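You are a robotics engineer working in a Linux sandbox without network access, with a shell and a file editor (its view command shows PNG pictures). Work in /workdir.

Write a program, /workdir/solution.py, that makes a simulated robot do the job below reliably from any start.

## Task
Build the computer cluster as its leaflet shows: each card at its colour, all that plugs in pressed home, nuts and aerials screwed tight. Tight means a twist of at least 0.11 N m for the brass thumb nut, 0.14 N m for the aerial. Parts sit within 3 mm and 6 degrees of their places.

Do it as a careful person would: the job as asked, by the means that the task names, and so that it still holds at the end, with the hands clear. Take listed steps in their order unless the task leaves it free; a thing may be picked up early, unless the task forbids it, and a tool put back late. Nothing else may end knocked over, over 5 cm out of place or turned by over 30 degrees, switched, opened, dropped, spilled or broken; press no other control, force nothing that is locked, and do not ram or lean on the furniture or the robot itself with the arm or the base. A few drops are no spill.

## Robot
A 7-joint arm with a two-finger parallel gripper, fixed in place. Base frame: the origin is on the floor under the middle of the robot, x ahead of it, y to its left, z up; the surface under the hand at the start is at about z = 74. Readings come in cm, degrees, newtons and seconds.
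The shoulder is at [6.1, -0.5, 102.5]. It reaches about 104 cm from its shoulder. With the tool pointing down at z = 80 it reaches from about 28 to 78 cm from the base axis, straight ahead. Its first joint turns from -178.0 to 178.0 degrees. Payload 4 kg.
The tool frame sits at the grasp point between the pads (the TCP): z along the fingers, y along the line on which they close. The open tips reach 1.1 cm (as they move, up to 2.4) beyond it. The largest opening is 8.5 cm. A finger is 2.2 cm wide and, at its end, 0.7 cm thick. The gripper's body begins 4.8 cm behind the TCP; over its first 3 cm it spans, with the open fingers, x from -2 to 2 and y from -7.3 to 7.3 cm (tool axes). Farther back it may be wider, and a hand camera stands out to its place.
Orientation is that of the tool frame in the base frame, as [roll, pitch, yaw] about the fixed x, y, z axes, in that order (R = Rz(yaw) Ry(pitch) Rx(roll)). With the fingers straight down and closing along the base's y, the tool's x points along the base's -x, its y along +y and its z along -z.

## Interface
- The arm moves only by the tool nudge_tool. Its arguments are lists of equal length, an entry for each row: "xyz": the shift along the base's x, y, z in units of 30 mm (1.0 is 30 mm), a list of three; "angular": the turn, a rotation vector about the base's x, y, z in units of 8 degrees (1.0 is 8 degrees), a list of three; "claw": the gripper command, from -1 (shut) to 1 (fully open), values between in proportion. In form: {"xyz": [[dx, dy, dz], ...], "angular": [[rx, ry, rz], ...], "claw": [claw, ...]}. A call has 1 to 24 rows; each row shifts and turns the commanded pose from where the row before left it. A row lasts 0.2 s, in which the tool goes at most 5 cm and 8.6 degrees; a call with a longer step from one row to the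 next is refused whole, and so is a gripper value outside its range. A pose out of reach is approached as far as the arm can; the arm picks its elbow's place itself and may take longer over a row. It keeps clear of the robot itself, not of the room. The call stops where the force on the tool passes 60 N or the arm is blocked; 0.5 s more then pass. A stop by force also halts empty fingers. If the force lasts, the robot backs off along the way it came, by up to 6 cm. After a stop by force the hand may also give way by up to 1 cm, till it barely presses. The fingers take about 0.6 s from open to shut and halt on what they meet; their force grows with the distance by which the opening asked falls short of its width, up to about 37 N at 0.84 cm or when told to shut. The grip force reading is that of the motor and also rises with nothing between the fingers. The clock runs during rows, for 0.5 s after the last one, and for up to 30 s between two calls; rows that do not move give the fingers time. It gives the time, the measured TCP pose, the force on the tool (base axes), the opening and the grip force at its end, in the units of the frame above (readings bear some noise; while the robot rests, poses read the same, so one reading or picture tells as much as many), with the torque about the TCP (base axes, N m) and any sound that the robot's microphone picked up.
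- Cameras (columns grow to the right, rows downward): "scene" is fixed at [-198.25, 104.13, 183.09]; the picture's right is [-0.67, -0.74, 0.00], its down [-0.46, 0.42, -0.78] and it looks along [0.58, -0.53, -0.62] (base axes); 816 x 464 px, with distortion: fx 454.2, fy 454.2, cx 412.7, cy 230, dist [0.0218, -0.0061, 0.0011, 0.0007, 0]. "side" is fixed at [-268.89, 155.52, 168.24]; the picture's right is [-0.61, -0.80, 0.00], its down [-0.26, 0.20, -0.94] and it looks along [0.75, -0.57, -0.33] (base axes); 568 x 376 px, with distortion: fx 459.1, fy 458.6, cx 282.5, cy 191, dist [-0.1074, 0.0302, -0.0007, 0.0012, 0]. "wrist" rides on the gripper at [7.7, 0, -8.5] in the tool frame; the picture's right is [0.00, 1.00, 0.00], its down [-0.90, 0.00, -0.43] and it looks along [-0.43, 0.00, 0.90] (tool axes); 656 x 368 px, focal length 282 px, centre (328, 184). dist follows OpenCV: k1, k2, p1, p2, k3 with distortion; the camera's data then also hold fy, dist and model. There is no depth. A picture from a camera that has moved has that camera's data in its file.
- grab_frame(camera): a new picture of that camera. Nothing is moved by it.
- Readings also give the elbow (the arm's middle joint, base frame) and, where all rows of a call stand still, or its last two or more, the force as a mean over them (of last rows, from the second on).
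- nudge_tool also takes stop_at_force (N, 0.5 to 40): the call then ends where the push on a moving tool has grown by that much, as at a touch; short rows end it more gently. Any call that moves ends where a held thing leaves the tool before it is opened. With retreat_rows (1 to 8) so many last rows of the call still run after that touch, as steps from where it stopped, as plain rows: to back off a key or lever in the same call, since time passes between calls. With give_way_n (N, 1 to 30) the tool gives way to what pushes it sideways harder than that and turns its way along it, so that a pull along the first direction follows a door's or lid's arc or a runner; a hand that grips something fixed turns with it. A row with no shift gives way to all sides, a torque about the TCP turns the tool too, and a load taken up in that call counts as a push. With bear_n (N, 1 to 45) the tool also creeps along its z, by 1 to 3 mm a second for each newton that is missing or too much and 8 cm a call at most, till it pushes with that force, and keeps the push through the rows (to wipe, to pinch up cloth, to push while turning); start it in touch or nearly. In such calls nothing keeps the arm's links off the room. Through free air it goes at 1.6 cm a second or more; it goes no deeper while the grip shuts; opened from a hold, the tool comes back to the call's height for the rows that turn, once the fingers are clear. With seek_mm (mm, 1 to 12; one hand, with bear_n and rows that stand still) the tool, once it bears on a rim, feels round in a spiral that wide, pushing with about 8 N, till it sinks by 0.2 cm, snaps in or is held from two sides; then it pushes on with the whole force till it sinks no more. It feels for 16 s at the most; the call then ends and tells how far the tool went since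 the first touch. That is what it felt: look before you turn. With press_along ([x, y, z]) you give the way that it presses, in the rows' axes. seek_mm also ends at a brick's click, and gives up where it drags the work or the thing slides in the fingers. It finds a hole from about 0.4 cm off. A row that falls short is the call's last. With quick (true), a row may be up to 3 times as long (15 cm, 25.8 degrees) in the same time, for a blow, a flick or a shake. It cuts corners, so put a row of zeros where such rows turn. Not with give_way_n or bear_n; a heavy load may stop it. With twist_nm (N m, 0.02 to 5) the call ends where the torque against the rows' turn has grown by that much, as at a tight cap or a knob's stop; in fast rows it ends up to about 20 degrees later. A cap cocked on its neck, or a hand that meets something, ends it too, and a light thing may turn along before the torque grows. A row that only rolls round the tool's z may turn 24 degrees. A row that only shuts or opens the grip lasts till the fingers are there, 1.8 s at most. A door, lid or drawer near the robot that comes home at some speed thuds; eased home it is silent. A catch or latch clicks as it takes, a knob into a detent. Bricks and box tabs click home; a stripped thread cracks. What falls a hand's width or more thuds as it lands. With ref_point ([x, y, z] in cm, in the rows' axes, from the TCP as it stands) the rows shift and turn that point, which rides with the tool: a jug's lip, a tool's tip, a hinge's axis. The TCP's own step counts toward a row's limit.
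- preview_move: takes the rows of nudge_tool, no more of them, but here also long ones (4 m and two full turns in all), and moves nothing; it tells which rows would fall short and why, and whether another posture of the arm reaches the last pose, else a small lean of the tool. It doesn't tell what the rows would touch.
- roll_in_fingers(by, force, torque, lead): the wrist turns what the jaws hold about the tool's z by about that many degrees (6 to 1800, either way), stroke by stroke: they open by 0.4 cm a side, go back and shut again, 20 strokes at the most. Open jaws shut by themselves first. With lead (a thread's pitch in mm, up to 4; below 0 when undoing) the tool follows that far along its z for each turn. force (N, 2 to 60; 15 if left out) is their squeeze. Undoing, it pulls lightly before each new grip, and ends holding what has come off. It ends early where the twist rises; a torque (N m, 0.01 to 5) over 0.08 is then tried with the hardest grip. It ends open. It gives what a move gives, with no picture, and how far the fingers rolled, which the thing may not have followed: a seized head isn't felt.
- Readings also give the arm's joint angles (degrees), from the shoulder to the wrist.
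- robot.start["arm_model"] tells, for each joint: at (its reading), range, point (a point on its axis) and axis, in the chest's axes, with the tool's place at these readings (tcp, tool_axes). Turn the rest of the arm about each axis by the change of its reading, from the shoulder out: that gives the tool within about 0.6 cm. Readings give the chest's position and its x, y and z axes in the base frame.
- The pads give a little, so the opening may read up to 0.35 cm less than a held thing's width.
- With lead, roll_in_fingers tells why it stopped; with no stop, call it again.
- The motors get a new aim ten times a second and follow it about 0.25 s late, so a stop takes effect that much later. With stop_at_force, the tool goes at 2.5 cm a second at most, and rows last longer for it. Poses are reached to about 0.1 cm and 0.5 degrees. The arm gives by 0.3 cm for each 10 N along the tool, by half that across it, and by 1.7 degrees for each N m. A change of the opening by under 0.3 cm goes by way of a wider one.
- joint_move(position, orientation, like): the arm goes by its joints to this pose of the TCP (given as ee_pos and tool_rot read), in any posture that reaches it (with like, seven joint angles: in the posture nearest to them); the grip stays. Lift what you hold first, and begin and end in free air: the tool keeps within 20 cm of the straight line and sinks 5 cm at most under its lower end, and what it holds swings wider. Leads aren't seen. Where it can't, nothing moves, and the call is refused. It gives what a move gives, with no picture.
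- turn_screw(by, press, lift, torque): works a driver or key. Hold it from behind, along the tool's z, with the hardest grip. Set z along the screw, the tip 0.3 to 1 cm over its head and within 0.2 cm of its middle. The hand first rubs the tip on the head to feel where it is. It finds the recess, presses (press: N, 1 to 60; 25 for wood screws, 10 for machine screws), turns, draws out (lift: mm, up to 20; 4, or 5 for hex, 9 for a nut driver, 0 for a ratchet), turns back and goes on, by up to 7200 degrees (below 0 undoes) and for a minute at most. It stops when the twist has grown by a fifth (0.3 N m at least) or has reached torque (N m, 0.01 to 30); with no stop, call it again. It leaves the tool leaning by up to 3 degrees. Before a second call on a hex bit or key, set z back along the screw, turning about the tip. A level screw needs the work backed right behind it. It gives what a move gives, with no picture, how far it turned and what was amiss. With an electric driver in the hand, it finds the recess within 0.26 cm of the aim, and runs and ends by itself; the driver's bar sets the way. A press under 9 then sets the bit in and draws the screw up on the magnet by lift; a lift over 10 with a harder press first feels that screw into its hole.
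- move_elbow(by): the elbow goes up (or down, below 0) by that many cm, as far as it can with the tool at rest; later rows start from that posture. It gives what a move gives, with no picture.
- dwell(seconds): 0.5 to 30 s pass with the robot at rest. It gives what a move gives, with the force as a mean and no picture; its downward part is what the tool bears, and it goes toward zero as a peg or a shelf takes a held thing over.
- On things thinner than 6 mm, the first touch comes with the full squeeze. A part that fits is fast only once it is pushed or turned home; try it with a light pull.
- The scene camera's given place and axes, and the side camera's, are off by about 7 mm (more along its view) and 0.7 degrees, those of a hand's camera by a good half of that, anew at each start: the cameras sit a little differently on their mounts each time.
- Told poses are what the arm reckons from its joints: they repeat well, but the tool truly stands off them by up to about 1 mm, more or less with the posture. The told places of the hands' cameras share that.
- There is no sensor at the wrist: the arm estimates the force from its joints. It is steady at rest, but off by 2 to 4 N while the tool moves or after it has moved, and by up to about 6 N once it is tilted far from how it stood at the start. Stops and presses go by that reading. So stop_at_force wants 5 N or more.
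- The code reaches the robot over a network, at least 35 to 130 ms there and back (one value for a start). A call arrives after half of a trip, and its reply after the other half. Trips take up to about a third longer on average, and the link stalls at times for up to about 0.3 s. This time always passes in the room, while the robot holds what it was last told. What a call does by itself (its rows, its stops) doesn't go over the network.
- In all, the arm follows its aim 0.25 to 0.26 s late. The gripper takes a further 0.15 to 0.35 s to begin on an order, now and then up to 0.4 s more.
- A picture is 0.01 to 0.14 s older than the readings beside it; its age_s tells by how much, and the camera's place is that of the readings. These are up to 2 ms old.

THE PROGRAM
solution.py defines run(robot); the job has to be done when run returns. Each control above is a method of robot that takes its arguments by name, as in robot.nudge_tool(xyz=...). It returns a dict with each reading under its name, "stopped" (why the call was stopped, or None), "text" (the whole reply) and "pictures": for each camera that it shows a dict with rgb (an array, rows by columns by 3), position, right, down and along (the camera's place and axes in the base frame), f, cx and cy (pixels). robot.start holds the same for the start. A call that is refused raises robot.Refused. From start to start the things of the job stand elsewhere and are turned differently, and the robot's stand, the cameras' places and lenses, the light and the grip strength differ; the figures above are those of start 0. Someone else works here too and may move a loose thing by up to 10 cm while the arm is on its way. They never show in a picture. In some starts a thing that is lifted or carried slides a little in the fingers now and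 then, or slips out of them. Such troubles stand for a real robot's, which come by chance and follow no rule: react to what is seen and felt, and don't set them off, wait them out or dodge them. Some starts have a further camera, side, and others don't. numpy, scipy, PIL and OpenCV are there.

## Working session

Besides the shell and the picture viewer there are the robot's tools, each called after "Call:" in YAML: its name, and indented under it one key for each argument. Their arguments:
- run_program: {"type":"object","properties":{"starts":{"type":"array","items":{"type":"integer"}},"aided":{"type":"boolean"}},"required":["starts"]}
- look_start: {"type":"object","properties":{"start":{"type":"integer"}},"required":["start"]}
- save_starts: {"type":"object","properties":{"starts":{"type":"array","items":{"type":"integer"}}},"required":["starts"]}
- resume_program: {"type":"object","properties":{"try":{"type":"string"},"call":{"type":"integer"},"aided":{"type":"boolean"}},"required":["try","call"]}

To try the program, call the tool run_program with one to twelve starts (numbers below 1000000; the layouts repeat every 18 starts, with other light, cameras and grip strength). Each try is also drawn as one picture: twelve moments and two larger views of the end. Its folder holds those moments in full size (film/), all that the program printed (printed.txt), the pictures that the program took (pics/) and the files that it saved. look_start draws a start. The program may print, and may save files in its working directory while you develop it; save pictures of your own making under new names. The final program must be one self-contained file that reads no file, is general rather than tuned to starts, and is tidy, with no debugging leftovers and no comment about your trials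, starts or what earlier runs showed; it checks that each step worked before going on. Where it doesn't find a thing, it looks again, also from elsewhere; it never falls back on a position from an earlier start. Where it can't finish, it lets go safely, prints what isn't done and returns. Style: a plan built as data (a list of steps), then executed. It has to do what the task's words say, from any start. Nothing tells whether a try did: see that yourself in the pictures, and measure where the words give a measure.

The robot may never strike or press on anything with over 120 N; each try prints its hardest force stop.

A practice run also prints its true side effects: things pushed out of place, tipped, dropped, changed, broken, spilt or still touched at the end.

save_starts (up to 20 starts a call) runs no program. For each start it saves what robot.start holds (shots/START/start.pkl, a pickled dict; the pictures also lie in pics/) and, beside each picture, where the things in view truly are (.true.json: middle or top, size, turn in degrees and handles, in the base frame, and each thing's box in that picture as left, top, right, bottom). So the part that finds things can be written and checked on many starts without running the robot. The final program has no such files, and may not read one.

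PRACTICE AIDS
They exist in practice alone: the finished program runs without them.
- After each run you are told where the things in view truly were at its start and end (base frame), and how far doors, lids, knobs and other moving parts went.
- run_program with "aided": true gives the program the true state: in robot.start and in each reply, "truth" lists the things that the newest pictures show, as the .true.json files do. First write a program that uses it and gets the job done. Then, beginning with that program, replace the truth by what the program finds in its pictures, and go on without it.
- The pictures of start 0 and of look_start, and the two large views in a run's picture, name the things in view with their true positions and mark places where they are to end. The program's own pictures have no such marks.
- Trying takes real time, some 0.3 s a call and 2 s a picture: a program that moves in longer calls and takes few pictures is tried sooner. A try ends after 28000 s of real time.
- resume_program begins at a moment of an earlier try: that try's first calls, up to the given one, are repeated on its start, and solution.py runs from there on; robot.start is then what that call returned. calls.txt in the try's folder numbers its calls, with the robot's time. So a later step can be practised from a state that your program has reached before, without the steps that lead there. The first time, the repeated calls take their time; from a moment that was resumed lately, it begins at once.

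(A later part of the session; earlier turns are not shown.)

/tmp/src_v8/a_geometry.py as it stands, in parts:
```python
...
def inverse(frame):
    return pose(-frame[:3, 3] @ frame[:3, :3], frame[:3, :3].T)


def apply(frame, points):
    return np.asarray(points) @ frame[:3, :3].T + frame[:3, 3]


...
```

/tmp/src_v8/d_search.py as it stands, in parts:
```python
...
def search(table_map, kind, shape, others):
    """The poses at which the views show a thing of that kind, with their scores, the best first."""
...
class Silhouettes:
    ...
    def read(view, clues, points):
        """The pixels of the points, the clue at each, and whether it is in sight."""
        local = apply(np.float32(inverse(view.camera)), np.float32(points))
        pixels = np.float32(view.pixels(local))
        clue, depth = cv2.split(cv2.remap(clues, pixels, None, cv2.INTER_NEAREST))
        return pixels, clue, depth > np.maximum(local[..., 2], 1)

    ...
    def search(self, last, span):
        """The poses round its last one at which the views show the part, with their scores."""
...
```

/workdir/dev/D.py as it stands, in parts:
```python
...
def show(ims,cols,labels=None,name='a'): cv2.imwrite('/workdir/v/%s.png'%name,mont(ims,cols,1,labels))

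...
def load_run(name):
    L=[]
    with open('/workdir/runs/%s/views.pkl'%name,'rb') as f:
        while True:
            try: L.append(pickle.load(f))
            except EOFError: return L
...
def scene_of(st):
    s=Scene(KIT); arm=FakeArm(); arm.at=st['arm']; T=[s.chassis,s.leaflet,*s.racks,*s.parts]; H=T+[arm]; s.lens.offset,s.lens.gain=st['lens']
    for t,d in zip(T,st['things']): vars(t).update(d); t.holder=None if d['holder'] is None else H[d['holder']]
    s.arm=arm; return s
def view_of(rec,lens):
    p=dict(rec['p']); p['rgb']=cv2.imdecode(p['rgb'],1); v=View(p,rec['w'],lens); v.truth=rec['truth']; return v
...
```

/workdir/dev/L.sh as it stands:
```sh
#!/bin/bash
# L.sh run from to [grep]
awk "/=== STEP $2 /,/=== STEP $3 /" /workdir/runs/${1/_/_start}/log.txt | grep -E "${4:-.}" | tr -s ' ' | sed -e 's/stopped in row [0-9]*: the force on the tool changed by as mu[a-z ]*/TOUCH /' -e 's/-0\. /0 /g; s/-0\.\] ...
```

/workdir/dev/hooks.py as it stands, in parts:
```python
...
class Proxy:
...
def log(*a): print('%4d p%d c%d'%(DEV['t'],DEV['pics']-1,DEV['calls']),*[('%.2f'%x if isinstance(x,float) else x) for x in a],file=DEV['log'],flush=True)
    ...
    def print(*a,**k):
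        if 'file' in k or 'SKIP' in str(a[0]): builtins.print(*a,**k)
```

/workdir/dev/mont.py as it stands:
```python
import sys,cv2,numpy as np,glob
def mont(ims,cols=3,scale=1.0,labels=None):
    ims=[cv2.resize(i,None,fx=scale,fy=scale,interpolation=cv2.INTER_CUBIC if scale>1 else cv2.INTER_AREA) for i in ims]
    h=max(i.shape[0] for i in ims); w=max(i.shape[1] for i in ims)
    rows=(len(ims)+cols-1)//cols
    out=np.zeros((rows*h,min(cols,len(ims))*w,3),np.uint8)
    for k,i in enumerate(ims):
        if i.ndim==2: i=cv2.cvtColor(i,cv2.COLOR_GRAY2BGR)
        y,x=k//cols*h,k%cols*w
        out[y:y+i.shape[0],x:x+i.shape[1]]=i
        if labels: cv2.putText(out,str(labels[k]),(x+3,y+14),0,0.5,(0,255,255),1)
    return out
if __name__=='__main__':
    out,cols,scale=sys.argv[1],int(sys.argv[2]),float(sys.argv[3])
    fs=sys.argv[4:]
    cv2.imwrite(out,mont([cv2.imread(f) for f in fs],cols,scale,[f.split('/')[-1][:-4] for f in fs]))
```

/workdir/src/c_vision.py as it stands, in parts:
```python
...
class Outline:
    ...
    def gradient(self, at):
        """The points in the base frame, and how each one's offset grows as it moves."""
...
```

```bash
cd /workdir/dev; cat ov.py; cat crop.py; cat D.py; cat ed.py
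```

```text
from D import *
# usage: ov.py cols run:pic[:partindex] ...   overlay of the held part (or given part) as the program believed it
ims=[];lab=[];C={}
cols=int(sys.argv[1])
for a in sys.argv[2:]:
    f=a.split(':'); r=f[0].replace('_','_start')
    if r not in C: C[r]=load_run(r)
    for p in f[1].split(','):
        rec=C[r][int(p)]; s=scene_of(rec['state']); v=view_of(rec,s.lens)
        part=s.parts[int(f[2])] if len(f)>2 else s.held_by(s.arm)[0]
        ims.append(draw(v,[(part.kind.shape,part.at)],s.bodies(part),pad=28,size=(1300//cols,520))); lab.append(f[0]+':'+p)
show(ims,cols,lab)
from D import *
# crop.py cols run:pics:part[:statepic]  plain crops round a part
ims=[];lab=[];C={}
cols=int(sys.argv[1])
for a in sys.argv[2:]:
    f=a.split(':'); r=f[0].replace('_','_start')
    if r not in C: C[r]=load_run(r)
    for p in f[1].split(','):
        rec=C[r][int(p)]; s=scene_of(C[r][int(f[3])]['state'] if len(f)>3 else rec['state']); v=view_of(rec,s.lens); part=s.parts[int(f[2])]
        px=v.project(apply(part.at,part.kind.shape.corners).reshape(-1,3)); lo=np.maximum(px.min(0)-12,0).astype(int); hi=(px.max(0)+12).astype(int)
        c=v.rgb[lo[1]:hi[1],lo[0]:hi[0]][::-1,::-1,::-1]; k=min(1300//cols/c.shape[1],330/c.shape[0]); ims.append(cv2.resize(c,None,fx=k,fy=k,interpolation=cv2.INTER_CUBIC)); lab.append(f[0]+':'+p)
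show(ims,cols,lab)
import pickle,sys,types,time,glob,os
os.environ.setdefault('OMP_NUM_THREADS','1'); os.environ.setdefault('OPENBLAS_NUM_THREADS','1')
for f in sorted(glob.glob('/workdir/src/*.py')): exec(compile(open(f).read(),f,'exec'))
from mont import mont
U=np.array([1,-1,0])/2**.5; V=np.array([1,1,0])/2**.5
np.set_printoptions(suppress=True,linewidth=200,precision=3)
def uvz(u,v,z): return U*u+V*v+EZ*z
STARTS=[0,1,2,3,4,5,6,8,9,10,12,13,14,15]
NAMES={'cluster chassis':CHASSIS,'dust filter':FILTER,'cluster fan':FAN,'locking bar':BAR,'boot stick':STICK,'storage drive':DRIVE,'power module':POWER,'radio module':RADIO,'brass thumb nut':NUT,'aerial':AERIAL,**{c+' computer card':k for c,k in CARDS.items()}}
def true_pose(t):
    k=NAMES[t['name']]; R=turn(EZ,t['yaw'])
    if 'card' in t['name']: R=R@turn(EY,2.7)
    if t['tilt']>80: R=R@turn(EX,90)
    return pose(t['centre'])@R@pose(-k.shape.middle if k is not CHASSIS else (0,0,-5.6))
def dataset(n,cal=True):
    S=pickle.load(open('/workdir/data/s%d.pkl'%n,'rb')); lens=Lens(); c=np.vstack([s['pictures']['wrist']['rgb'][::4,::4].reshape(-1,3) for s in S[:6]]).astype(np.float32); c=c[(c[:,1]>1.04*c[:,0])&(c[:,1]<1.35*c[:,0])&(c[:,1]>70)]; lens.gain=np.float32(MAT[:3])/np.median(c,0)
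    if cal: lens.offset=pickle.load(open('/workdir/data/cal.pkl','rb'))[n][0]
    Vs=[]; T=[]
    for s in S:
        v=View(s['pictures']['wrist'],s['read']['grip_width'],lens); v.tag=s['tag']; v.truth=s['truth']; Vs.append(v)
        if v.tag in('survey','cal'):
            for t in s['truth']:
                if t['name'] in NAMES and not any(t['name']==q['name'] and norm(np.subtract(t['centre'],q['centre']))<1 for q in T): T.append(t)
    return Vs,[(NAMES[t['name']],true_pose(t)) for t in T]
def draw(v,bodies,others=[],scale=3,pad=12,reach=2,size=None):
    outs=[(Outline(v,s,a,bodies[:i]+bodies[i+1:]+others,3),a) for i,(s,a) in enumerate(bodies)]
    px=[v.project(apply(at,o.points)) for o,at in outs]; allp=np.vstack(px)
    if not len(allp): return np.zeros((10,10,3),np.uint8)
    lo=np.maximum(allp.min(0)-pad,0).astype(int); hi=(allp.max(0)+pad).astype(int); crop=v.rgb[lo[1]:hi[1],lo[0]:hi[0],::-1]
    if size: scale=min(size[0]/crop.shape[1],size[1]/crop.shape[0])
    im=cv2.resize(crop,None,fx=scale,fy=scale,interpolation=cv2.INTER_CUBIC); im=(255*(im/255.)**0.75).astype(np.uint8)
    for (o,at),p in zip(outs,px):
        off,w=o.match(at,reach)
        for q,a,b in zip(p,off,w): cv2.circle(im,tuple(np.round(((q-lo+.5)*scale-.5)*16).astype(int).tolist()),14,(0,255,0) if b>0 and abs(a)<.7 else (255,0,255),-1,cv2.LINE_AA,4)
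    return np.ascontiguousarray(im[::-1,::-1])
def show(ims,cols,labels=None,name='a'): cv2.imwrite('/workdir/v/%s.png'%name,mont(ims,cols,1,labels))

def full_truth(n,T):
    cal=pickle.load(open('/workdir/data/cal.pkl','rb')); tr=[a for k,a in T if k is CHASSIS][0]; T=[(k,pose(cal[n][1][:3,3]-tr[:3,3])@a) for k,a in T]
    f=[a for k,a in T if k is FILTER][0]; f=pose(np.r_[f[:2,3],74])@turn(EZ,-45)
    return T+[(RACKS[k],f@pose((x-29.3,y-8.58,0))) for k,(x,y) in enumerate(((-26.53,6.53),(26.5,8.58),(-26.53,-13),(31,-1.98),(26.5,-13.03)))]
def err(k,a,T):
    L=[(norm(apply(a,k.shape.middle)-apply(b,k.shape.middle)),min(apart(a@t,b)[1] for t in k.twins(2))) for q,b in T if q is k]
    return min(L) if L else (-1,-1)

class FakeArm:
    at=None
def load_run(name):
    L=[]
    with open('/workdir/runs/%s/views.pkl'%name,'rb') as f:
        while True:
            try: L.append(pickle.load(f))
            except EOFError: return L
KIT=[POWER,RADIO,FILTER,FAN,DRIVE,DRIVE,*CARDS.values(),BAR,NUT,NUT,*[STICK]*4,AERIAL,AERIAL]
def scene_of(st):
    s=Scene(KIT); arm=FakeArm(); arm.at=st['arm']; T=[s.chassis,s.leaflet,*s.racks,*s.parts]; H=T+[arm]; s.lens.offset,s.lens.gain=st['lens']
    for t,d in zip(T,st['things']): vars(t).update(d); t.holder=None if d['holder'] is None else H[d['holder']]
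    s.arm=arm; return s
def view_of(rec,lens):
    p=dict(rec['p']); p['rgb']=cv2.imdecode(p['rgb'],1); v=View(p,rec['w'],lens); v.truth=rec['truth']; return v
HOOK=[lambda *a:None]
def debug(*a): HOOK[0](*a)
class FakeRobot:
    class Refused(Exception): pass
    def __init__(s,n): s.start=pickle.load(open('/workdir/shots/%d/start.pkl'%(n%18),'rb'))
PLAN=make_plan(dict(zip(CARDS, SLOTS)))
def builder_of(st,n=0):
    b=Builder(FakeRobot(n),PLAN); s=b.scene; b.arm.at=st['arm']; T=[s.chassis,s.leaflet,*s.racks,*s.parts]; H=T+[b.arm]; s.lens.offset,s.lens.gain=st['lens']; s.first_clear_spots=s.clear_spots=st.get('clear')
    for t,d in zip(T,st['things']): vars(t).update(d); t.holder=None if d['holder'] is None else H[d['holder']]
    return b
def state_of(run,n): return pickle.load(open('/workdir/runs/%s/state%d.pkl'%(run.replace('_','_start'),n),'rb'))
def sub(f,a,b,n=1):
    import glob
    f=glob.glob('/workdir/src/%s*.py'%f)[0] if len(f)==1 else f
    s=open(f).read(); assert s.count(a)>=1,(f,a); s=s.replace(a,b) if n==0 else s.replace(a,b,n); open(f,'w').write(s)
def between(f,a,b,new):
    import glob
    f=glob.glob('/workdir/src/%s*.py'%f)[0] if len(f)==1 else f
    s=open(f).read(); i=s.index(a); j=s.index(b,i+1) if b else len(s); open(f,'w').write(s[:i]+new+s[j:])
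```

```bash
cd /workdir; sed -n '/^class Imprint/,$p' src/c_vision.py src/d_search.py | head -80; grep -n "^def \|^class " src/c_vision.py src/d_search.py
```

```text
class Imprint:
    """How a part looked in the fingers when they shut, to tell later how it has slid between the pads."""
    SLIDES = np.array(list(itertools.product(np.arange(-1, 26) * 0.04, np.arange(-20, 21) * 0.3, (0, 1, 2))))

    def __init__(self, view, shape, place, others):
        self.place, self.slide, tool = place, np.zeros(3), view.tool
        corners = view.project(apply(tool @ place, shape.corners)).reshape(-1, 2)
        (left, top), (right, bottom) = np.int32(corners.min(0) - 4), np.int32(corners.max(0) + 4)
        pixels = np.mgrid[left:right:max((right - left) // 12, 2), top:bottom].reshape(2, -1).T
        pixels = pixels[view.inside(pixels)]
        tracer, depth = Tracer(view, [(shape, tool @ place)] + others), np.full(len(pixels), np.nan)
        for down in (3, -3, 0):
            casts = [tracer.cast(pixels + (aside, down)) for aside in (0, -3, 3)]
            own = np.all([(solid >= 0) & (solid < len(shape.solids)) for _, solid, _ in casts], axis=0)
            depth[own] = casts[0][0][own]
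        hidden = Tracer(view, others)
        keep = np.all([hidden.cast(pixels + (0, down))[0] > depth for down in (-4, 4)], axis=0)
        self.points = apply(inverse(tool) @ view.camera, view.rays(pixels[keep]) * depth[keep, None])
        self.ridges = view.ridges[pixels[keep, 1], pixels[keep, 0]]

    def find(self, view):
        """The part's pose in the tool's frame, as a later view shows it."""
        if not len(self.points):
            return self.place
        down, angle, pivot = self.SLIDES.T
        moves = np.tile(pose(), (len(down), 1, 1))
        moves[:, :3, :3] = Rotation.from_rotvec(np.outer(angle, EY), degrees=True).as_matrix()
        moves[:, :3, 3] = np.outer(down + pivot, EZ) - pivot[:, None] * moves[:, :3, 2]
        points, scores, shifts = np.c_[self.points, np.ones(len(self.points))], [], []
        rows = view.project(apply(view.tool, self.points))[:, 1]
        for chunk in np.array_split(inverse(view.camera) @ view.tool @ moves, 10):
            pixels = view.pixels(points @ chunk[:, :3].swapaxes(1, 2)).astype(np.float32)
            ridges = cv2.remap(view.ridges, pixels, None, cv2.INTER_LINEAR)
            scores.extend(unit(ridges - ridges.mean(1, keepdims=True)) @ unit(self.ridges - self.ridges.mean()))
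            shifts.extend((rows - pixels[..., 1]) @ unit(self.ridges) ** 2)
        change = norm((self.SLIDES - self.slide) / (0.5, 5, np.inf), axis=1)
        doubt = np.where(np.abs(shifts) > 1.8, 0.15, 1)     # other light alone shifts edges by a pixel or so
        best = np.argmax(np.maximum(scores, 0.22) - doubt * (change > 0.2) - 0.04 * change)
        debug("imprint", self.SLIDES[best], scores[best], np.array(scores)[change <= 0.2].max(), shifts[best])
        self.slide = self.SLIDES[best]
        return moves[best] @ self.place

# ---------------------------------------------------------------- searching the table

def best_first(found):
    """Entries that begin with a score, sorted by it."""
    return sorted(found, key=lambda entry: -entry[0])


def best_views(shape, at, views, others, count=4):
    """The views that show the shape largest and least hidden."""
    points = apply(at, np.vstack([shape.solids[0].corners, shape.middle]) * 0.7 + shape.middle * 0.3)
    merits = []
    for view in views:
        local = apply(inverse(view.camera), points)
        pixels = view.pixels(local)
        shown = view.inside(pixels) & (local[:, 2] > 2)
        if shown.any():
            shown &= Tracer(view, others).cast(pixels)[0] > local[:, 2] - 0.3
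        merits.append(shown.mean() ** 2 / norm(local[-1]))
    return [views[k] for k in np.argsort(merits)[::-1][:count] if merits[k] > 0]


def ring_round(points, margin, height, count=20):
    """Evenly spaced points round the given ones, as seen from above."""
    ring = points[ConvexHull(points[:, :2]).vertices] * [1, 1, 0] + EZ * height
    sides = np.roll(ring, -1, 0) - ring
    share, side = spread_along(sides, count)
    return ring[side] + share * sides[side] + margin * unit(np.cross(sides[side], EZ))


def template(shape, rest):
    """Points on and round a resting shape, each with a paint and a weight for or against it."""
    shape = Shape([solid.placed(rest) for solid in shape.solids])
    spots = shape.low + (shape.high - shape.low) * (np.arange(1, 45)[:, None] * [0.7549, 0.5698, 0] % 1)
    slope = shape.planes[..., 2] + 1e-9
    heights = -(np.einsum("sfk,nk->nsf", shape.planes[..., :2], spots[:, :2]) + shape.planes[..., 3]) / slope
    tops = np.where(slope > 0, heights, np.inf).min(2)
    tops[tops < np.where(slope < 0, heights, -np.inf).max(2)] = -np.inf
    spots[:, 2] = tops.max(1) - 0.15
src/c_vision.py:8:class Lens:
src/c_vision.py:14:def shaded(colour, upward):
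src/c_vision.py:20:def tone(colours):
src/c_vision.py:27:def likeness(colours, paint):
src/c_vision.py:39:def likeness_in_glare(colours, paint):
src/c_vision.py:47:def likeness_table(paint, measure=likeness):
src/c_vision.py:52:class View:
src/c_vision.py:109:class Tracer:
src/c_vision.py:152:class Outline:
src/c_vision.py:221:def fit(shape, at, views, others, slack, reaches=(4, 2.5, 1.5), pivot=None, lens_slack=None):
src/c_vision.py:255:def resemblance(shape, at, views, others):
src/c_vision.py:280:def paint_shown(shape, at, view, others):
src/c_vision.py:288:def strokes_shown(kind, at, view, others):
src/c_vision.py:303:class Imprint:
src/d_search.py:4:def best_first(found):
src/d_search.py:9:def best_views(shape, at, views, others, count=4):
src/d_search.py:23:def ring_round(points, margin, height, count=20):
src/d_search.py:31:def template(shape, rest):
src/d_search.py:53:class TableMap:
src/d_search.py:122:def search(table_map, kind, shape, others):
src/d_search.py:141:def edges_by_direction(colours, count):
src/d_search.py:150:class Silhouettes:
```

```bash
cd /workdir/dev; python ov.py 4 021_215:63,65,68,69
```

```text
(no output)
```

View /workdir/v/a.png

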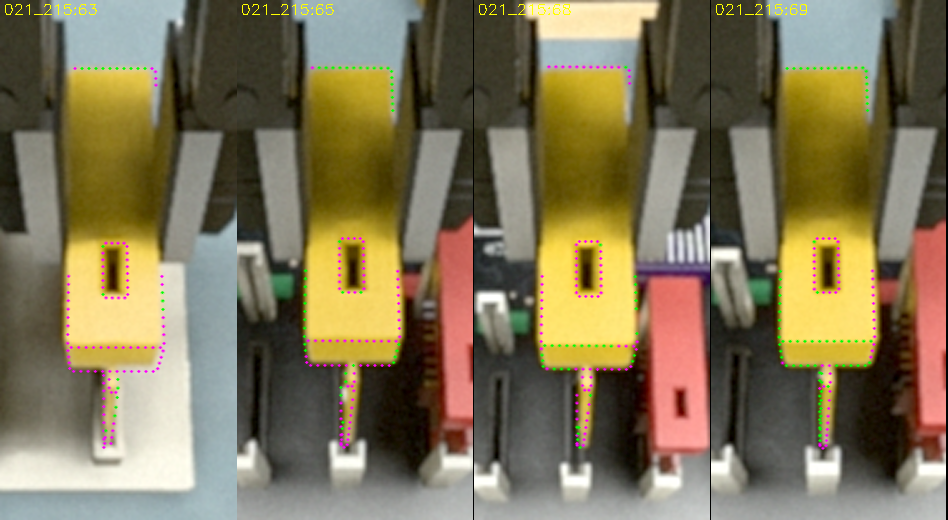

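```bash
cd /workdir/dev; cat > x1.py <<'E'
from D import *
R=load_run('021_start215')
ims=[];lab=[]
for p in (63,64,65,67,68,69,71,72,73):
    rec=R[p]; s=scene_of(rec['state']); v=view_of(rec,s.lens)
    t=[t for t in rec['truth'] if t['name'].startswith('yellow')][0]
    g=v.rgb.astype(float).mean(2)
    col=g[:,315:342].mean(1); d=np.gradient(col)
    pk=[(round(i+ (d[i-1]-d[i+1])/(2*(d[i-1]-2*d[i]+d[i+1])),1),int(d[i])) for i in range(100,300) if abs(d[i])>5 and abs(d[i])>=abs(d[i-1]) and abs(d[i])>abs(d[i+1])]
    print(p,rec['w'],apply(inverse(v.tool),np.array(t['centre'])),{k:t[k] for k in t if k in('tilt','yaw','size')},pk)
    ims.append(cv2.resize(v.rgb[90:300,290:366,::-1],None,fx=2,fy=2,interpolation=cv2.INTER_CUBIC)); lab.append(str(p))
show(ims,9,lab)
E
python x1.py | sed 's/np.float64//g'
```

```text
63 1.59 [-0.364  0.037  5.655] {'size': [1.7, 6.4, 8.3], 'yaw': -45.0, 'tilt': 3} [((125.5), 40), ((135.0), -25), ((138.2), 13), ((142.7), -14), ((173.8), 15), ((183.2), 19), ((203.1), -15), ((224.4), -15), ((290.5), 7)]
64 1.59 [-0.416 -0.028  5.696] {'size': [1.7, 6.4, 8.3], 'yaw': -45.0, 'tilt': 1} [((117.0), -5), ((122.2), 15), ((126.9), -15), ((131.1), -18), ((141.2), 5), ((173.8), 21), ((183.5), 13), ((203.0), -15), ((226.2), -5), ((232.9), -6), ((291.3), 9), ((295.3), 21)]
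65 1.59 [-0.391  0.003  5.644] {'size': [1.7, 6.4, 8.3], 'yaw': -45.0, 'tilt': 0} [((131.2), 15), ((136.3), -17), ((142.1), -13), ((173.9), 23), ((183.6), 14), ((203.0), -15), ((226.2), -5), ((230.6), -8), ((291.1), 8)]
67 1.59 [-0.282 -0.066  5.668] {'size': [1.7, 6.4, 8.3], 'yaw': -45.0, 'tilt': 1} [((144.7), -5), ((172.2), 16), ((181.3), 21), ((202.3), -14), ((220.1), 9), ((223.6), -7), ((292.0), -29)]
68 1.59 [-0.331 -0.012  5.69 ] {'size': [1.7, 6.4, 8.3], 'yaw': -45.0, 'tilt': 1} [((124.9), 11), ((129.2), -14), ((133.9), -20), ((172.2), 24), ((181.3), 19), ((202.3), -12), ((220.0), 9), ((223.5), -6), ((229.9), -8), ((290.5), 11)]
69 1.59 [-0.333 -0.07   5.715] {'size': [1.7, 6.4, 8.3], 'yaw': -44.0, 'tilt': 1} [((128.2), 12), ((133.9), -21), ((138.9), -15), ((169.2), -5), ((172.2), 24), ((181.4), 19), ((202.3), -11), ((220.1), 7), ((223.4), -6), ((226.8), -5), ((230.4), -10), ((290.3), 11)]
71 1.59 [-0.346 -0.062  5.663] {'size': [1.7, 6.4, 8.3], 'yaw': -45.0, 'tilt': 1} [((143.7), -5), ((172.0), 17), ((181.1), 20), ((201.5), -14), ((219.7), 7), ((223.0), -6), ((291.3), -24)]
72 1.59 [-0.383  0.044  5.703] {'size': [1.7, 6.4, 8.3], 'yaw': -45.0, 'tilt': 1} [((125.1), 11), ((129.0), -13), ((134.1), -16), ((172.0), 28), ((181.3), 16), ((201.4), -14), ((219.7), 6), ((223.1), -6), ((230.6), -6), ((289.7), 9)]
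73 1.59 [-0.303 -0.043  5.728] {'size': [1.7, 6.4, 8.3], 'yaw': -45.0, 'tilt': 1} [((129.1), 14), ((134.8), -18), ((139.6), -11), ((169.1), -5), ((172.1), 27), ((181.3), 18), ((201.5), -13), ((213.2), -6), ((219.7), 7), ((223.1), -7), ((229.9), -9), ((289.7), 9)]
```

View /workdir/v/a.png

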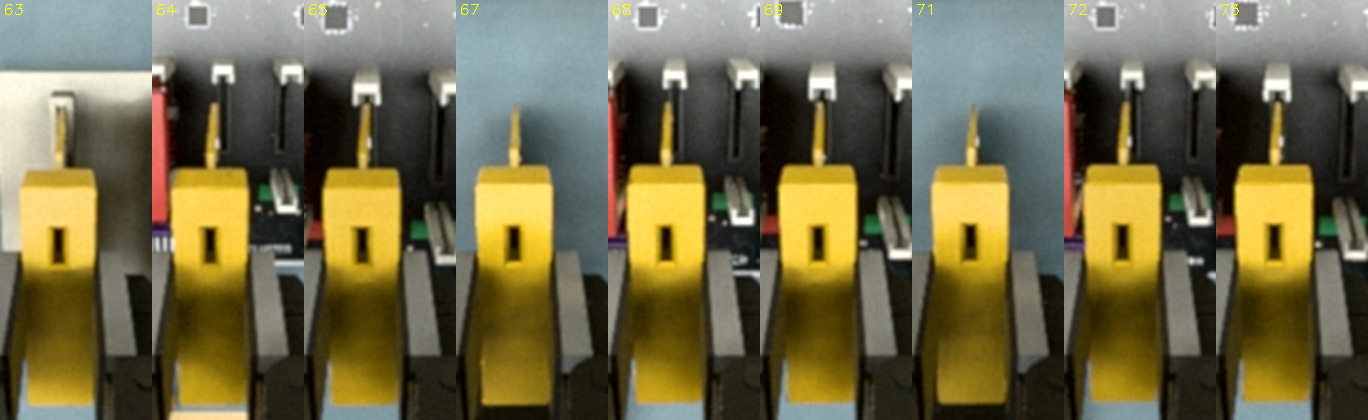

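```bash
cd /workdir/dev; cat > x2.py <<'E'
import glob,re,collections,sys
import numpy as np
res=collections.defaultdict(list)
for f in sorted(glob.glob('/workdir/runs/01[6-9]_*/log.txt')+glob.glob('/workdir/runs/02*_*/log.txt')):
    imp=[];cur=None
    L=open(f).read().splitlines()
    for i,l in enumerate(L):
        if ' gripped ' in l: imp=[]
        m=re.search(r'imprint \[(.*?)\] (\S+) (\S+) (\S+)',l)
        if m: imp.append([float(x) for x in m.group(1).split()]+[float(m.group(k)) for k in (2,3,4)])
        m=re.search(r' before (.*?) \[',l)
        if m and imp:
            name=m.group(1); name='card' if 'card' in name else name
            fail=any('did not go in' in x for x in L[i+1:i+5])
            nseek=sum(' seek ' in x for x in L[i+1:i+5])
            res[name].append((imp[-1][0],imp[-1][1],fail,f.split('/')[-2],imp[-1][3:],nseek))
for k,v in res.items():
    a=np.array([x[:3] for x in v],float)
    print(k,len(v),'fail',int(a[:,2].sum()))
    for lo,hi in ((0,.1),(.1,.7),(.7,1.3),(1.3,2),(2,9)):
        s=(abs(a[:,1])>=lo)&(abs(a[:,1])<hi); small=s&(a[:,0]<.17)
        print('   ang',lo,hi,'n',s.sum(),'fail',int(a[s,2].sum()),' of which small-down',small.sum(),int(a[small,2].sum()))
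print([x for x in res['card'] if x[2]])
E
python x2.py; ls ../runs/*/views.pkl | wc -l
```

```text
power module 69 fail 0
   ang 0 0.1 n 14 fail 0  of which small-down 14 0
   ang 0.1 0.7 n 30 fail 0  of which small-down 30 0
   ang 0.7 1.3 n 19 fail 0  of which small-down 18 0
   ang 1.3 2 n 6 fail 0  of which small-down 4 0
   ang 2 9 n 0 fail 0  of which small-down 0 0
radio module 52 fail 0
   ang 0 0.1 n 3 fail 0  of which small-down 3 0
   ang 0.1 0.7 n 18 fail 0  of which small-down 17 0
   ang 0.7 1.3 n 19 fail 0  of which small-down 17 0
   ang 1.3 2 n 8 fail 0  of which small-down 5 0
   ang 2 9 n 4 fail 0  of which small-down 3 0
dust filter 45 fail 0
   ang 0 0.1 n 5 fail 0  of which small-down 5 0
   ang 0.1 0.7 n 26 fail 0  of which small-down 26 0
   ang 0.7 1.3 n 8 fail 0  of which small-down 7 0
   ang 1.3 2 n 5 fail 0  of which small-down 3 0
   ang 2 9 n 1 fail 0  of which small-down 1 0
fan 61 fail 1
   ang 0 0.1 n 18 fail 1  of which small-down 18 1
   ang 0.1 0.7 n 28 fail 0  of which small-down 28 0
   ang 0.7 1.3 n 10 fail 0  of which small-down 10 0
   ang 1.3 2 n 0 fail 0  of which small-down 0 0
   ang 2 9 n 5 fail 0  of which small-down 2 0
drive 90 fail 1
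   ang 0 0.1 n 17 fail 1  of which small-down 17 1
   ang 0.1 0.7 n 41 fail 0  of which small-down 41 0
   ang 0.7 1.3 n 25 fail 0  of which small-down 23 0
   ang 1.3 2 n 4 fail 0  of which small-down 4 0
   ang 2 9 n 3 fail 0  of which small-down 2 0
card 227 fail 14
   ang 0 0.1 n 34 fail 1  of which small-down 34 1
   ang 0.1 0.7 n 152 fail 3  of which small-down 151 3
   ang 0.7 1.3 n 20 fail 2  of which small-down 19 2
   ang 1.3 2 n 10 fail 4  of which small-down 9 3
   ang 2 9 n 10 fail 4  of which small-down 5 1
locking bar 45 fail 0
   ang 0 0.1 n 7 fail 0  of which small-down 7 0
   ang 0.1 0.7 n 30 fail 0  of which small-down 30 0
   ang 0.7 1.3 n 6 fail 0  of which small-down 6 0
   ang 1.3 2 n 1 fail 0  of which small-down 0 0
   ang 2 9 n 1 fail 0  of which small-down 0 0
thumb nut 83 fail 0
   ang 0 0.1 n 1 fail 0  of which small-down 1 0
   ang 0.1 0.7 n 27 fail 0  of which small-down 26 0
   ang 0.7 1.3 n 28 fail 0  of which small-down 28 0
   ang 1.3 2 n 20 fail 0  of which small-down 19 0
   ang 2 9 n 6 fail 0  of which small-down 5 0
boot stick 175 fail 1
   ang 0 0.1 n 12 fail 0  of which small-down 11 0
   ang 0.1 0.7 n 60 fail 0  of which small-down 60 0
   ang 0.7 1.3 n 41 fail 0  of which small-down 40 0
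   ang 1.3 2 n 40 fail 0  of which small-down 40 0
   ang 2 9 n 18 fail 1  of which small-down 11 1
aerial 79 fail 0
   ang 0 0.1 n 34 fail 0  of which small-down 34 0
   ang 0.1 0.7 n 37 fail 0  of which small-down 37 0
   ang 0.7 1.3 n 7 fail 0  of which small-down 7 0
   ang 1.3 2 n 1 fail 0  of which small-down 0 0
   ang 2 9 n 0 fail 0  of which small-down 0 0
[(0.28, 2.1, True, '016_start24', [0.59952754, 0.59952754, 0.60121536], 2), (0.6, -6.0, True, '016_start24', [0.3064335, 0.3064335, 0.3723669], 2), (0.72, -7.2, True, '016_start24', [0.33409494, 0.33409494, 0.38779578], 2), (0.4, -1.8, True, '017_start105', [0.57490873, 0.57490873, 0.55139345], 1), (-0.08, 1.2, True, '018_start111', [0.44536147, 0.44536147, 0.42512813], 1), (0.04, -2.1, True, '018_start114', [0.40120038, 0.16462767, 0.4037578], 1), (0.0, 0.0, True, '019_start123', [-0.038196463, 0.076587565, -0.0], 1), (0.04, -0.3, True, '019_start126', [0.51779056, 0.51779056, 0.42], 1), (0.04, -0.6, True, '019_start127', [0.66390216, 0.66390216, 0.16], 1), (-0.04, 0.9, True, '021_start215', [0.558217, 0.558217, -0.05], 1), (0.08, 1.8, True, '021_start215', [0.65025944, 0.65025944, 0.81], 1), (0.08, 1.8, True, '021_start215', [0.6219478, 0.6219478, 0.74], 1), (0.08, 1.8, True, '021_start215', [0.64946854, 0.64946854, 0.77], 1), (0.04, -0.3, True, '021_start215', [0.48520577, 0.48520577, 0.43], 2)]
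62
```

```bash
cd /workdir/dev; ./L.sh 021_215 7 8 | cut -c1-200 | sed -n 91,104p; ./L.sh 019_127 6 10 | grep -B9 -A1 "did not go" | cut -c1-150;  ./L.sh 019_123 6 10 | grep -B9 -A1 "did not go" | cut -c1-150
```

```text
 577 p94 follow chassis .59 d [0. 0. 0.] [0 0 0.] ERR [-.06 -.01 -.05] yaw-0 tilt0/0
 579 p94 before yellow card [.04 -.01 4.97] ERR [.17 .16 -.31] yaw-0 tilt0/6
 581 p94 seek yellow card [.01 0 3.68] TOUCH - - F [.0, .0, .0] w 1.59 j7 -20.90 ERR [.26 .19 -.29] yaw-0 tilt0/7
 598 p94 seek yellow card [.37 .11 3.59] - [.24, -.18, -.11] F [1.1, 5.7, 8.1] w 1.59 j7 -18.30 ERR [.28 .29 -.29] yaw0 tilt2/8
 599 p94 SETBACK yellow card it did not go in
 612 p95 follow yellow card .00 d [0. 0. 0.] [0. 0. 0.] ERR [.41 13.77 5.18] yaw78 tilt0/135 [-.02 -.01 -.01 -.01 0. -.01 -.01 -.02 -.01]
 613 p95 ! nudge_tool thud, thud [28.15, 30.78, 83.91] [1.1, .3, -1.4] 3.60
 614 p95 SETBACK yellow card it did not settle upright
 622 p98 inspect yellow card .09 at [38.17 20.7 78.06] [-.26 .02 .97] d [1.39 1.16 .03] [9.5 -11.6 1.] ERR [-7.13 44.3 77.46] yaw-51 tilt15/84 [0. .07 .09]
 645 p104 pocket yellow card hidden
 645 p104 pocket yellow card hidden
 683 p113 pocket yellow card .00 d [0 0. 0.] [0 -.1 0] ERR [-24.98 94.32 77.97] yaw39 tilt3/84
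 683 p113 pocket yellow card .01 d [0 .01 0.] [0 1.2 -.1] ERR [-19.8 89.18 77.96] yaw39 tilt4/84
 707 p119 pocket yellow card .00 d [0 -.01 0.] [0. -.1 0] ERR [-24.99 94.31 77.97] yaw39 tilt3/84
 367 p55 gripped yellow card 1.60 1.60
 372 p57 imprint [0. -.3 0.] .65 .65 -.17
 372 p57 held yellow card .39 d [-.05 -.06 0] [.4 -.3 0] ERR [-.08 -.12 .02] yaw-0 tilt1/1
 372 p57 follow chassis .66 d [.02 .01 .01] [0 0. 0.] ERR [.03 -.01 -.05] yaw-0 tilt0/0
 377 p58 imprint [.04 -.6 0.] .66 .66 .16
 377 p58 held yellow card .44 d [-.05 -.01 .04] [0. -.3 .1] ERR [-.09 -.15 -.11] yaw-0 tilt0/0
 377 p58 follow chassis .60 d [.01 -.01 -.01] [0. 0. 0] ERR [.04 -.02 -.06] yaw-0 tilt0/0
 379 p58 before yellow card [-.04 .11 5.06] ERR [-.08 -.14 -.02] yaw-0 tilt1/1
 381 p58 seek yellow card [-.08 -.03 4.04] TOUCH - - F [-.3, -1.1, 1.6] w 1.60 j7 10.40 ERR [-.1 -.16 -.04] yaw-0 tilt1/1
 382 p58 SETBACK yellow card it did not go in
 395 p59 follow yellow card .28 d [.32 -.03 0] [-1.5 0. .2] ERR [.04 -.04 -.02] yaw0 tilt2/2 [.09 .11 .12 .19 .22 .28 .27 .16 .1]
 320 p50 gripped red card 1.60 1.60
 325 p52 imprint [0. 0. 0.] -.08 -.00 -.00
 325 p52 held red card .20 d [0. 0. 0.] [0. 0. 0.] ERR [.26 .33 1.36] yaw1 tilt0/13
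 325 p52 follow chassis .53 d [.03 .04 0.] [0 0 0] ERR [.04 .11 -.04] yaw-0 tilt0/0
 329 p53 imprint [0. 0. 0.] -.03 .07 -.00
 329 p53 held red card .24 d [0 0 0.] [0 0 0.] ERR [.23 .4 1.31] yaw1 tilt0/12
 329 p53 follow chassis .50 d [-.01 0. -.01] [0. 0. 0.] ERR [.02 .11 -.05] yaw-0 tilt0/0
 331 p53 before red card [-.07 .06 5.01] ERR [.19 .42 1.34] yaw1 tilt0/13
 332 p53 seek red card [-.06 .06 4.96] TOUCH - - F [.8, -.5, -.9] w 1.60 j7 -7.60 ERR [.2 .42 1.39] yaw1 tilt0/13
 333 p53 SETBACK red card it did not go in
 345 p54 follow red card .01 d [-.06 -.05 0.] [-.4 -.4 -.9] ERR [-2.55 1.41 3.28] yaw-87 tilt1/90 [-.02 -.01 0 0. .01 .01 0. 0. 0]
```

```bash
cd /workdir/dev; cat w3.py; python w3.py 021_215:7:94:7; sed -n '/def clear_spots/,/^def search/p' ../src/d_search.py; sed -n '/^def fit/,/^def paint_shown/p' ../src/c_vision.py
```

```text
from D import *
# w3 run step pic partindex : top view map with spots
def topmap(b,part,spots=()):
    s=b.scene; c=s.chassis.middle; K=8; im=np.full((560,900,3),40,np.uint8)
    def px(p): p=np.asarray(p)[...,:2]-c[:2]; return np.int32(np.stack([450+K*p@U[:2],300-K*p@V[:2]],-1))
    sp,room=s.clear_spots
    for q in px(sp[room>0]): cv2.circle(im,tuple(q.tolist()),4,(110,100,80),-1)
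    for sh,at in s.bodies():
        for co in apply(at,sh.corners): cv2.polylines(im,[cv2.convexHull(px(co))],True,(255,255,255),1)
    for (m,q,w) in spots: cv2.putText(im,'%.1f/%d'%(m,w),tuple(px(q).tolist()),0,.45,(0,255,255),1); cv2.circle(im,tuple(px(q).tolist()),3,(0,0,255),-1)
    for r in (40,60,78): cv2.circle(im,tuple(px(b.arm.shoulder).tolist()),r*K,(0,120,0),1)
    return im
if __name__=='__main__':
  ims=[]
  for a in sys.argv[1:]:
    r,n,p,k=a.split(':'); L=load_run(r.replace('_','_start')); st=L[int(p)]['state']; st['clear']=state_of(r,int(n))['clear']; b=builder_of(st,int(r[4:])); part=b.scene.parts[int(k)]
    pl=b.planner(part); ims.append(topmap(b,part,[(m,q,pl.ways_in(q)) for m,q in b.scene.roomy_spots(part,b.arm.shoulder)]))
  show(ims,2)
    def clear_spots(self):
        """Places on the table, each with its distance from the table's edge and from unknown things."""
        bare = sum(self.layer(paint, TABLE, 0.4) for paint in (MAT, WOOD))
        _, patches = cv2.connectedComponents(cv2.medianBlur(np.uint8(bare > 0.68), 5))
        table = np.uint8(patches == np.bincount(patches[patches > 0], minlength=1).argmax())
        room = cv2.distanceTransform(table, cv2.DIST_L2, 3)
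        cells = np.indices(self.size).T[::2, ::2].reshape(-1, 2)
        return self.low + cells * self.CELL, room[::2, ::2].ravel() * self.CELL

    def candidates(self, points, symmetry, count):
        """The likeliest poses of a template, each with its score."""
        spots = np.array([spot for spot, _, _ in points])
        radius = norm(spots[:, :2], axis=1).max()
        edge = int(radius / self.CELL) + 2
        keys = [(paint, round(spot[2] * 3) / 3, weight) for spot, paint, weight in points]
        layers = {key: np.pad(self.layer(*key[:2]), edge, constant_values=0.14) * key[2] for key in set(keys)}
        yaws = np.arange(0, 360 / symmetry, 5 if radius > 5 else 15) if symmetry else [0]
        best, best_yaw = np.zeros((2,) + self.size[::-1], np.float32)
        for yaw in yaws:
            score = np.zeros_like(best)
            for key, (x, y, _) in zip(keys, np.rint(apply(turn(EZ, yaw), spots) / self.CELL).astype(int) + edge):
                score += layers[key][y:y + self.size[1], x:x + self.size[0]]
            best_yaw[score > best] = yaw
            best = np.maximum(best, score)
        found = []
        while len(found) < count and best.max() > 0.55:
            _, score, _, (x, y) = cv2.minMaxLoc(best)
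            found.append((score, pose([*(self.low + np.array([x, y]) * self.CELL), 0]) @ turn(EZ, best_yaw[y, x])))
            cv2.circle(best, (x, y), int(0.6 * radius / self.CELL) + 1, 0, -1)
        return found


def search(table_map, kind, shape, others):
def fit(shape, at, views, others, slack, reaches=(4, 2.5, 1.5), pivot=None, lens_slack=None):
    """The pose near the given one at which the shape's edges lie on those in the views.

    Slack tells how far it may be off: three shifts and three turns (degrees) of the pivot,
    a frame that moves with it. With lens_slack the camera's offset on its mount is fitted too.
    """
    start, lens = at, views[0].lens
    pivot = pose(start[:3, 3]) if pivot is None else pivot
    spread = np.r_[slack, lens_slack or [1e-5] * 6] * np.tile(np.repeat([1, np.pi / 180], 3), 2)
    frame = block_diag(pivot[:3, :3], pivot[:3, :3], np.eye(6))
    frame[3:6, :3] = np.cross(pivot[:3, 3] - start[:3, 3], pivot[:3, :3], axis=0)
    stiffness = frame @ np.diag(spread ** -2) @ frame.T
    for reach in reaches:
        rows = []
        for view in views:
            outline = Outline(view, shape, at, others)
            points, slope = outline.gradient(at)
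            mount = view.told[:3, :3]
            rows.append(np.c_[slope, np.cross(points - at[:3, 3], slope), -slope @ mount,
                              np.cross(slope, points - view.camera[:3, 3]) @ mount,
                              np.transpose(outline.match(at, reach))])
        rows = np.vstack(rows)
        slopes, offsets, weights = rows[:, :12], rows[:, 12], rows[:, 13]
        home = np.r_[step_between(at, start), step_between(lens.offset, pose()) * bool(lens_slack)]
        step = np.zeros(12)
        for tolerance in reach * np.array([0.6, 0.4, 0.3, 0.25]):
            weighted = slopes.T * weights / (1 + ((offsets - slopes @ step) / tolerance) ** 2)
            step = np.linalg.solve(weighted @ slopes + stiffness, weighted @ offsets + stiffness @ home)
        at = moved(at, step[:6])
        if lens_slack:
            lens.offset = moved(lens.offset, step[6:])
    return raised(at, max(0, TABLE - 0.08 - shape.lowest(at)))


def resemblance(shape, at, views, others):
    """From 0 to 1, how well the views show the shape at that pose; and on how many points."""
    edges, weights, tints, sureness = [], [], [], []
    for view in views:
        outline = Outline(view, shape, at, others, 3)
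        if len(outline.points) < 4:
            continue
        offsets, found = outline.match(at, 3)
        tolerance = max(1.0, 0.07 * view.focal / norm(view.camera[:3, 3] - at[:3, 3]))
        edges.extend(found * np.exp(-(offsets / tolerance) ** 2 / 2))
        weights.extend(outline.weight)
        rim = view.project(apply(at, outline.points))
        grid = np.stack(np.meshgrid(*np.linspace(rim.min(0), rim.max(0), 18)[1:-1].T), -1).reshape(-1, 2)
        _, solid, normal = Tracer(view, [(shape, at)] + others).cast(grid)
        own = (solid >= 0) & (solid < len(shape.solids))
        colours, paints = view.colours(grid[None])[0, own], shape.paints[solid[own]]
        glaring = (paints[:, 3] < 1) & ((colours / view.lens.gain).max(1) > 240)
        tints.extend(np.maximum(likeness_in_glare(colours, paints[:, :3]), 0.6 * glaring))
        facing = -(unit(view.rays(grid)) * normal).sum(1)[own]     # a face seen at a slant mirrors the table
        sureness.extend(paints[:, 3] * np.clip(facing / 0.5, 0.1, 1) ** 3)
    if not tints:
        return 0.0, 0
    return sum(edges) / sum(weights) * min(1, np.average(tints, weights=sureness) / 0.6), len(edges)


def paint_shown(shape, at, view, others):
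```

View /workdir/v/a.png

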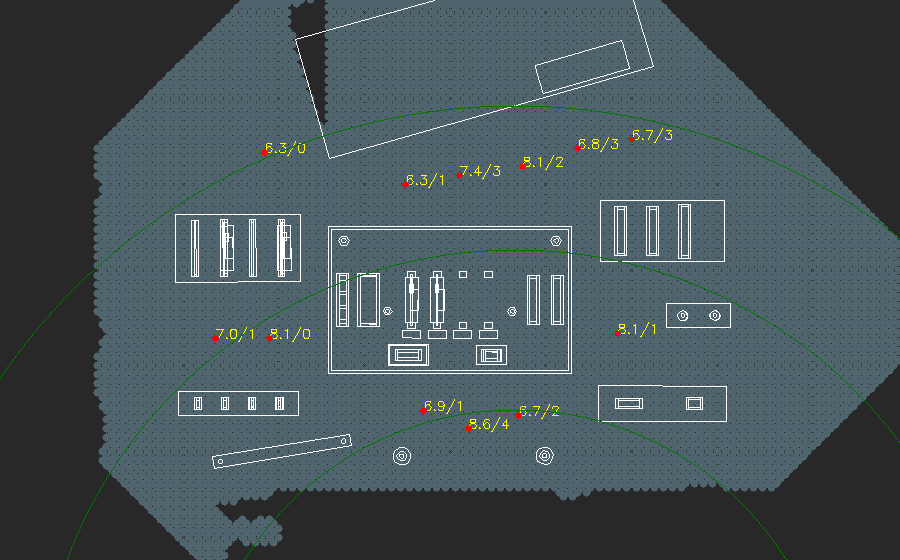

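```bash
cd /workdir/dev; ./L.sh 016_24 6 10 | grep -B7 "did not go" | grep -E "held|seek" | cut -c1-150; ./L.sh 018_114 6 10 | grep -B7 "did not go" | grep -E "held|seek" | cut -c1-150; ./L.sh 019_126 6 10 | grep -B7 "did not go" | grep -E "held|seek" | cut -c1-150;  python ov.py 4 019_123:51,53 021_215:92,94
```

```text
 446 p68 held blue card .46 d [-.14 .09 .05] [-.3 -.9 .2] ERR [.12 .08 .13] yaw-0 tilt1/2
 451 p68 seek blue card [-.03 .03 4.17] TOUCH - - F [1.5, -.4, 1.4] w 1.60 j7 27.30 ERR [.15 .25 .06] yaw-0 tilt0/3
 460 p68 seek blue card [.67 1.64 1.67] it sank and bears again, or is held from t - [1.0, 2.57, -2.54] F [-.9, 1.3, 3.2] w 1.60 j7 23.10 ERR [.7 1.55
 467 p70 held blue card .29 d [.01 0. -.04] [0 -.6 0.] ERR [.53 1.25 -.8] yaw-0 tilt1/19
 472 p70 seek blue card [.06 .12 3.81] TOUCH - - F [-.5, -1.4, 1.0] w 1.60 j7 30.60 ERR [.52 1.22 -.7] yaw-0 tilt0/19
 486 p70 seek blue card [.77 2.17 .81] it sank and bears again, or is held from t - [1.43, 2.27, -2.98] F [-2.1, -2.3, 4.0] w 1.60 j7 30.10 ERR [.82 1
 492 p72 held blue card .28 d [-.12 0 .03] [0 -.9 0] ERR [.77 1.75 -1.29] yaw0 tilt1/31
 497 p72 seek blue card [.11 .09 3.54] TOUCH - - F [.5, .8, 1.4] w 1.60 j7 30.20 ERR [.81 1.79 -1.3] yaw-0 tilt0/30
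 514 p72 seek blue card [.44 .79 3.14] - [.4, .62, -.39] F [-1.6, 3.5, 8.1] w 1.60 j7 30.70 ERR [.55 1.47 -1.1] yaw-0 tilt0/23
 904 p147 held red card .47 d [.03 .07 .05] [-.5 .3 -.2] ERR [.05 -.07 .14] yaw-1 tilt2/3
 911 p148 held red card .27 d [-.31 -.07 .18] [.5 -2.4 .2] ERR [0 .11 .14] yaw-1 tilt5/3
 914 p148 seek red card [.05 0. 1.54] TOUCH - - F [.2, -.1, 1.7] w 5.61 j7 -61.40 ERR [-.07 .1 .16] yaw-0 tilt3/1
 416 p64 held red card .39 d [-.04 -.23 -.04] [1.6 -.3 -.1] ERR [-.14 -.1 -.29] yaw0 tilt2/2
 420 p65 held red card .35 d [-.01 .23 .08] [-1.6 0 .1] ERR [-.15 -.21 -.43] yaw0 tilt1/0
 424 p65 seek red card [.07 -.01 3.86] TOUCH - - F [1.2, .5, -.4] w 1.61 j7 -19.70 ERR [-.14 -.14 -.41] yaw0 tilt0/1
```

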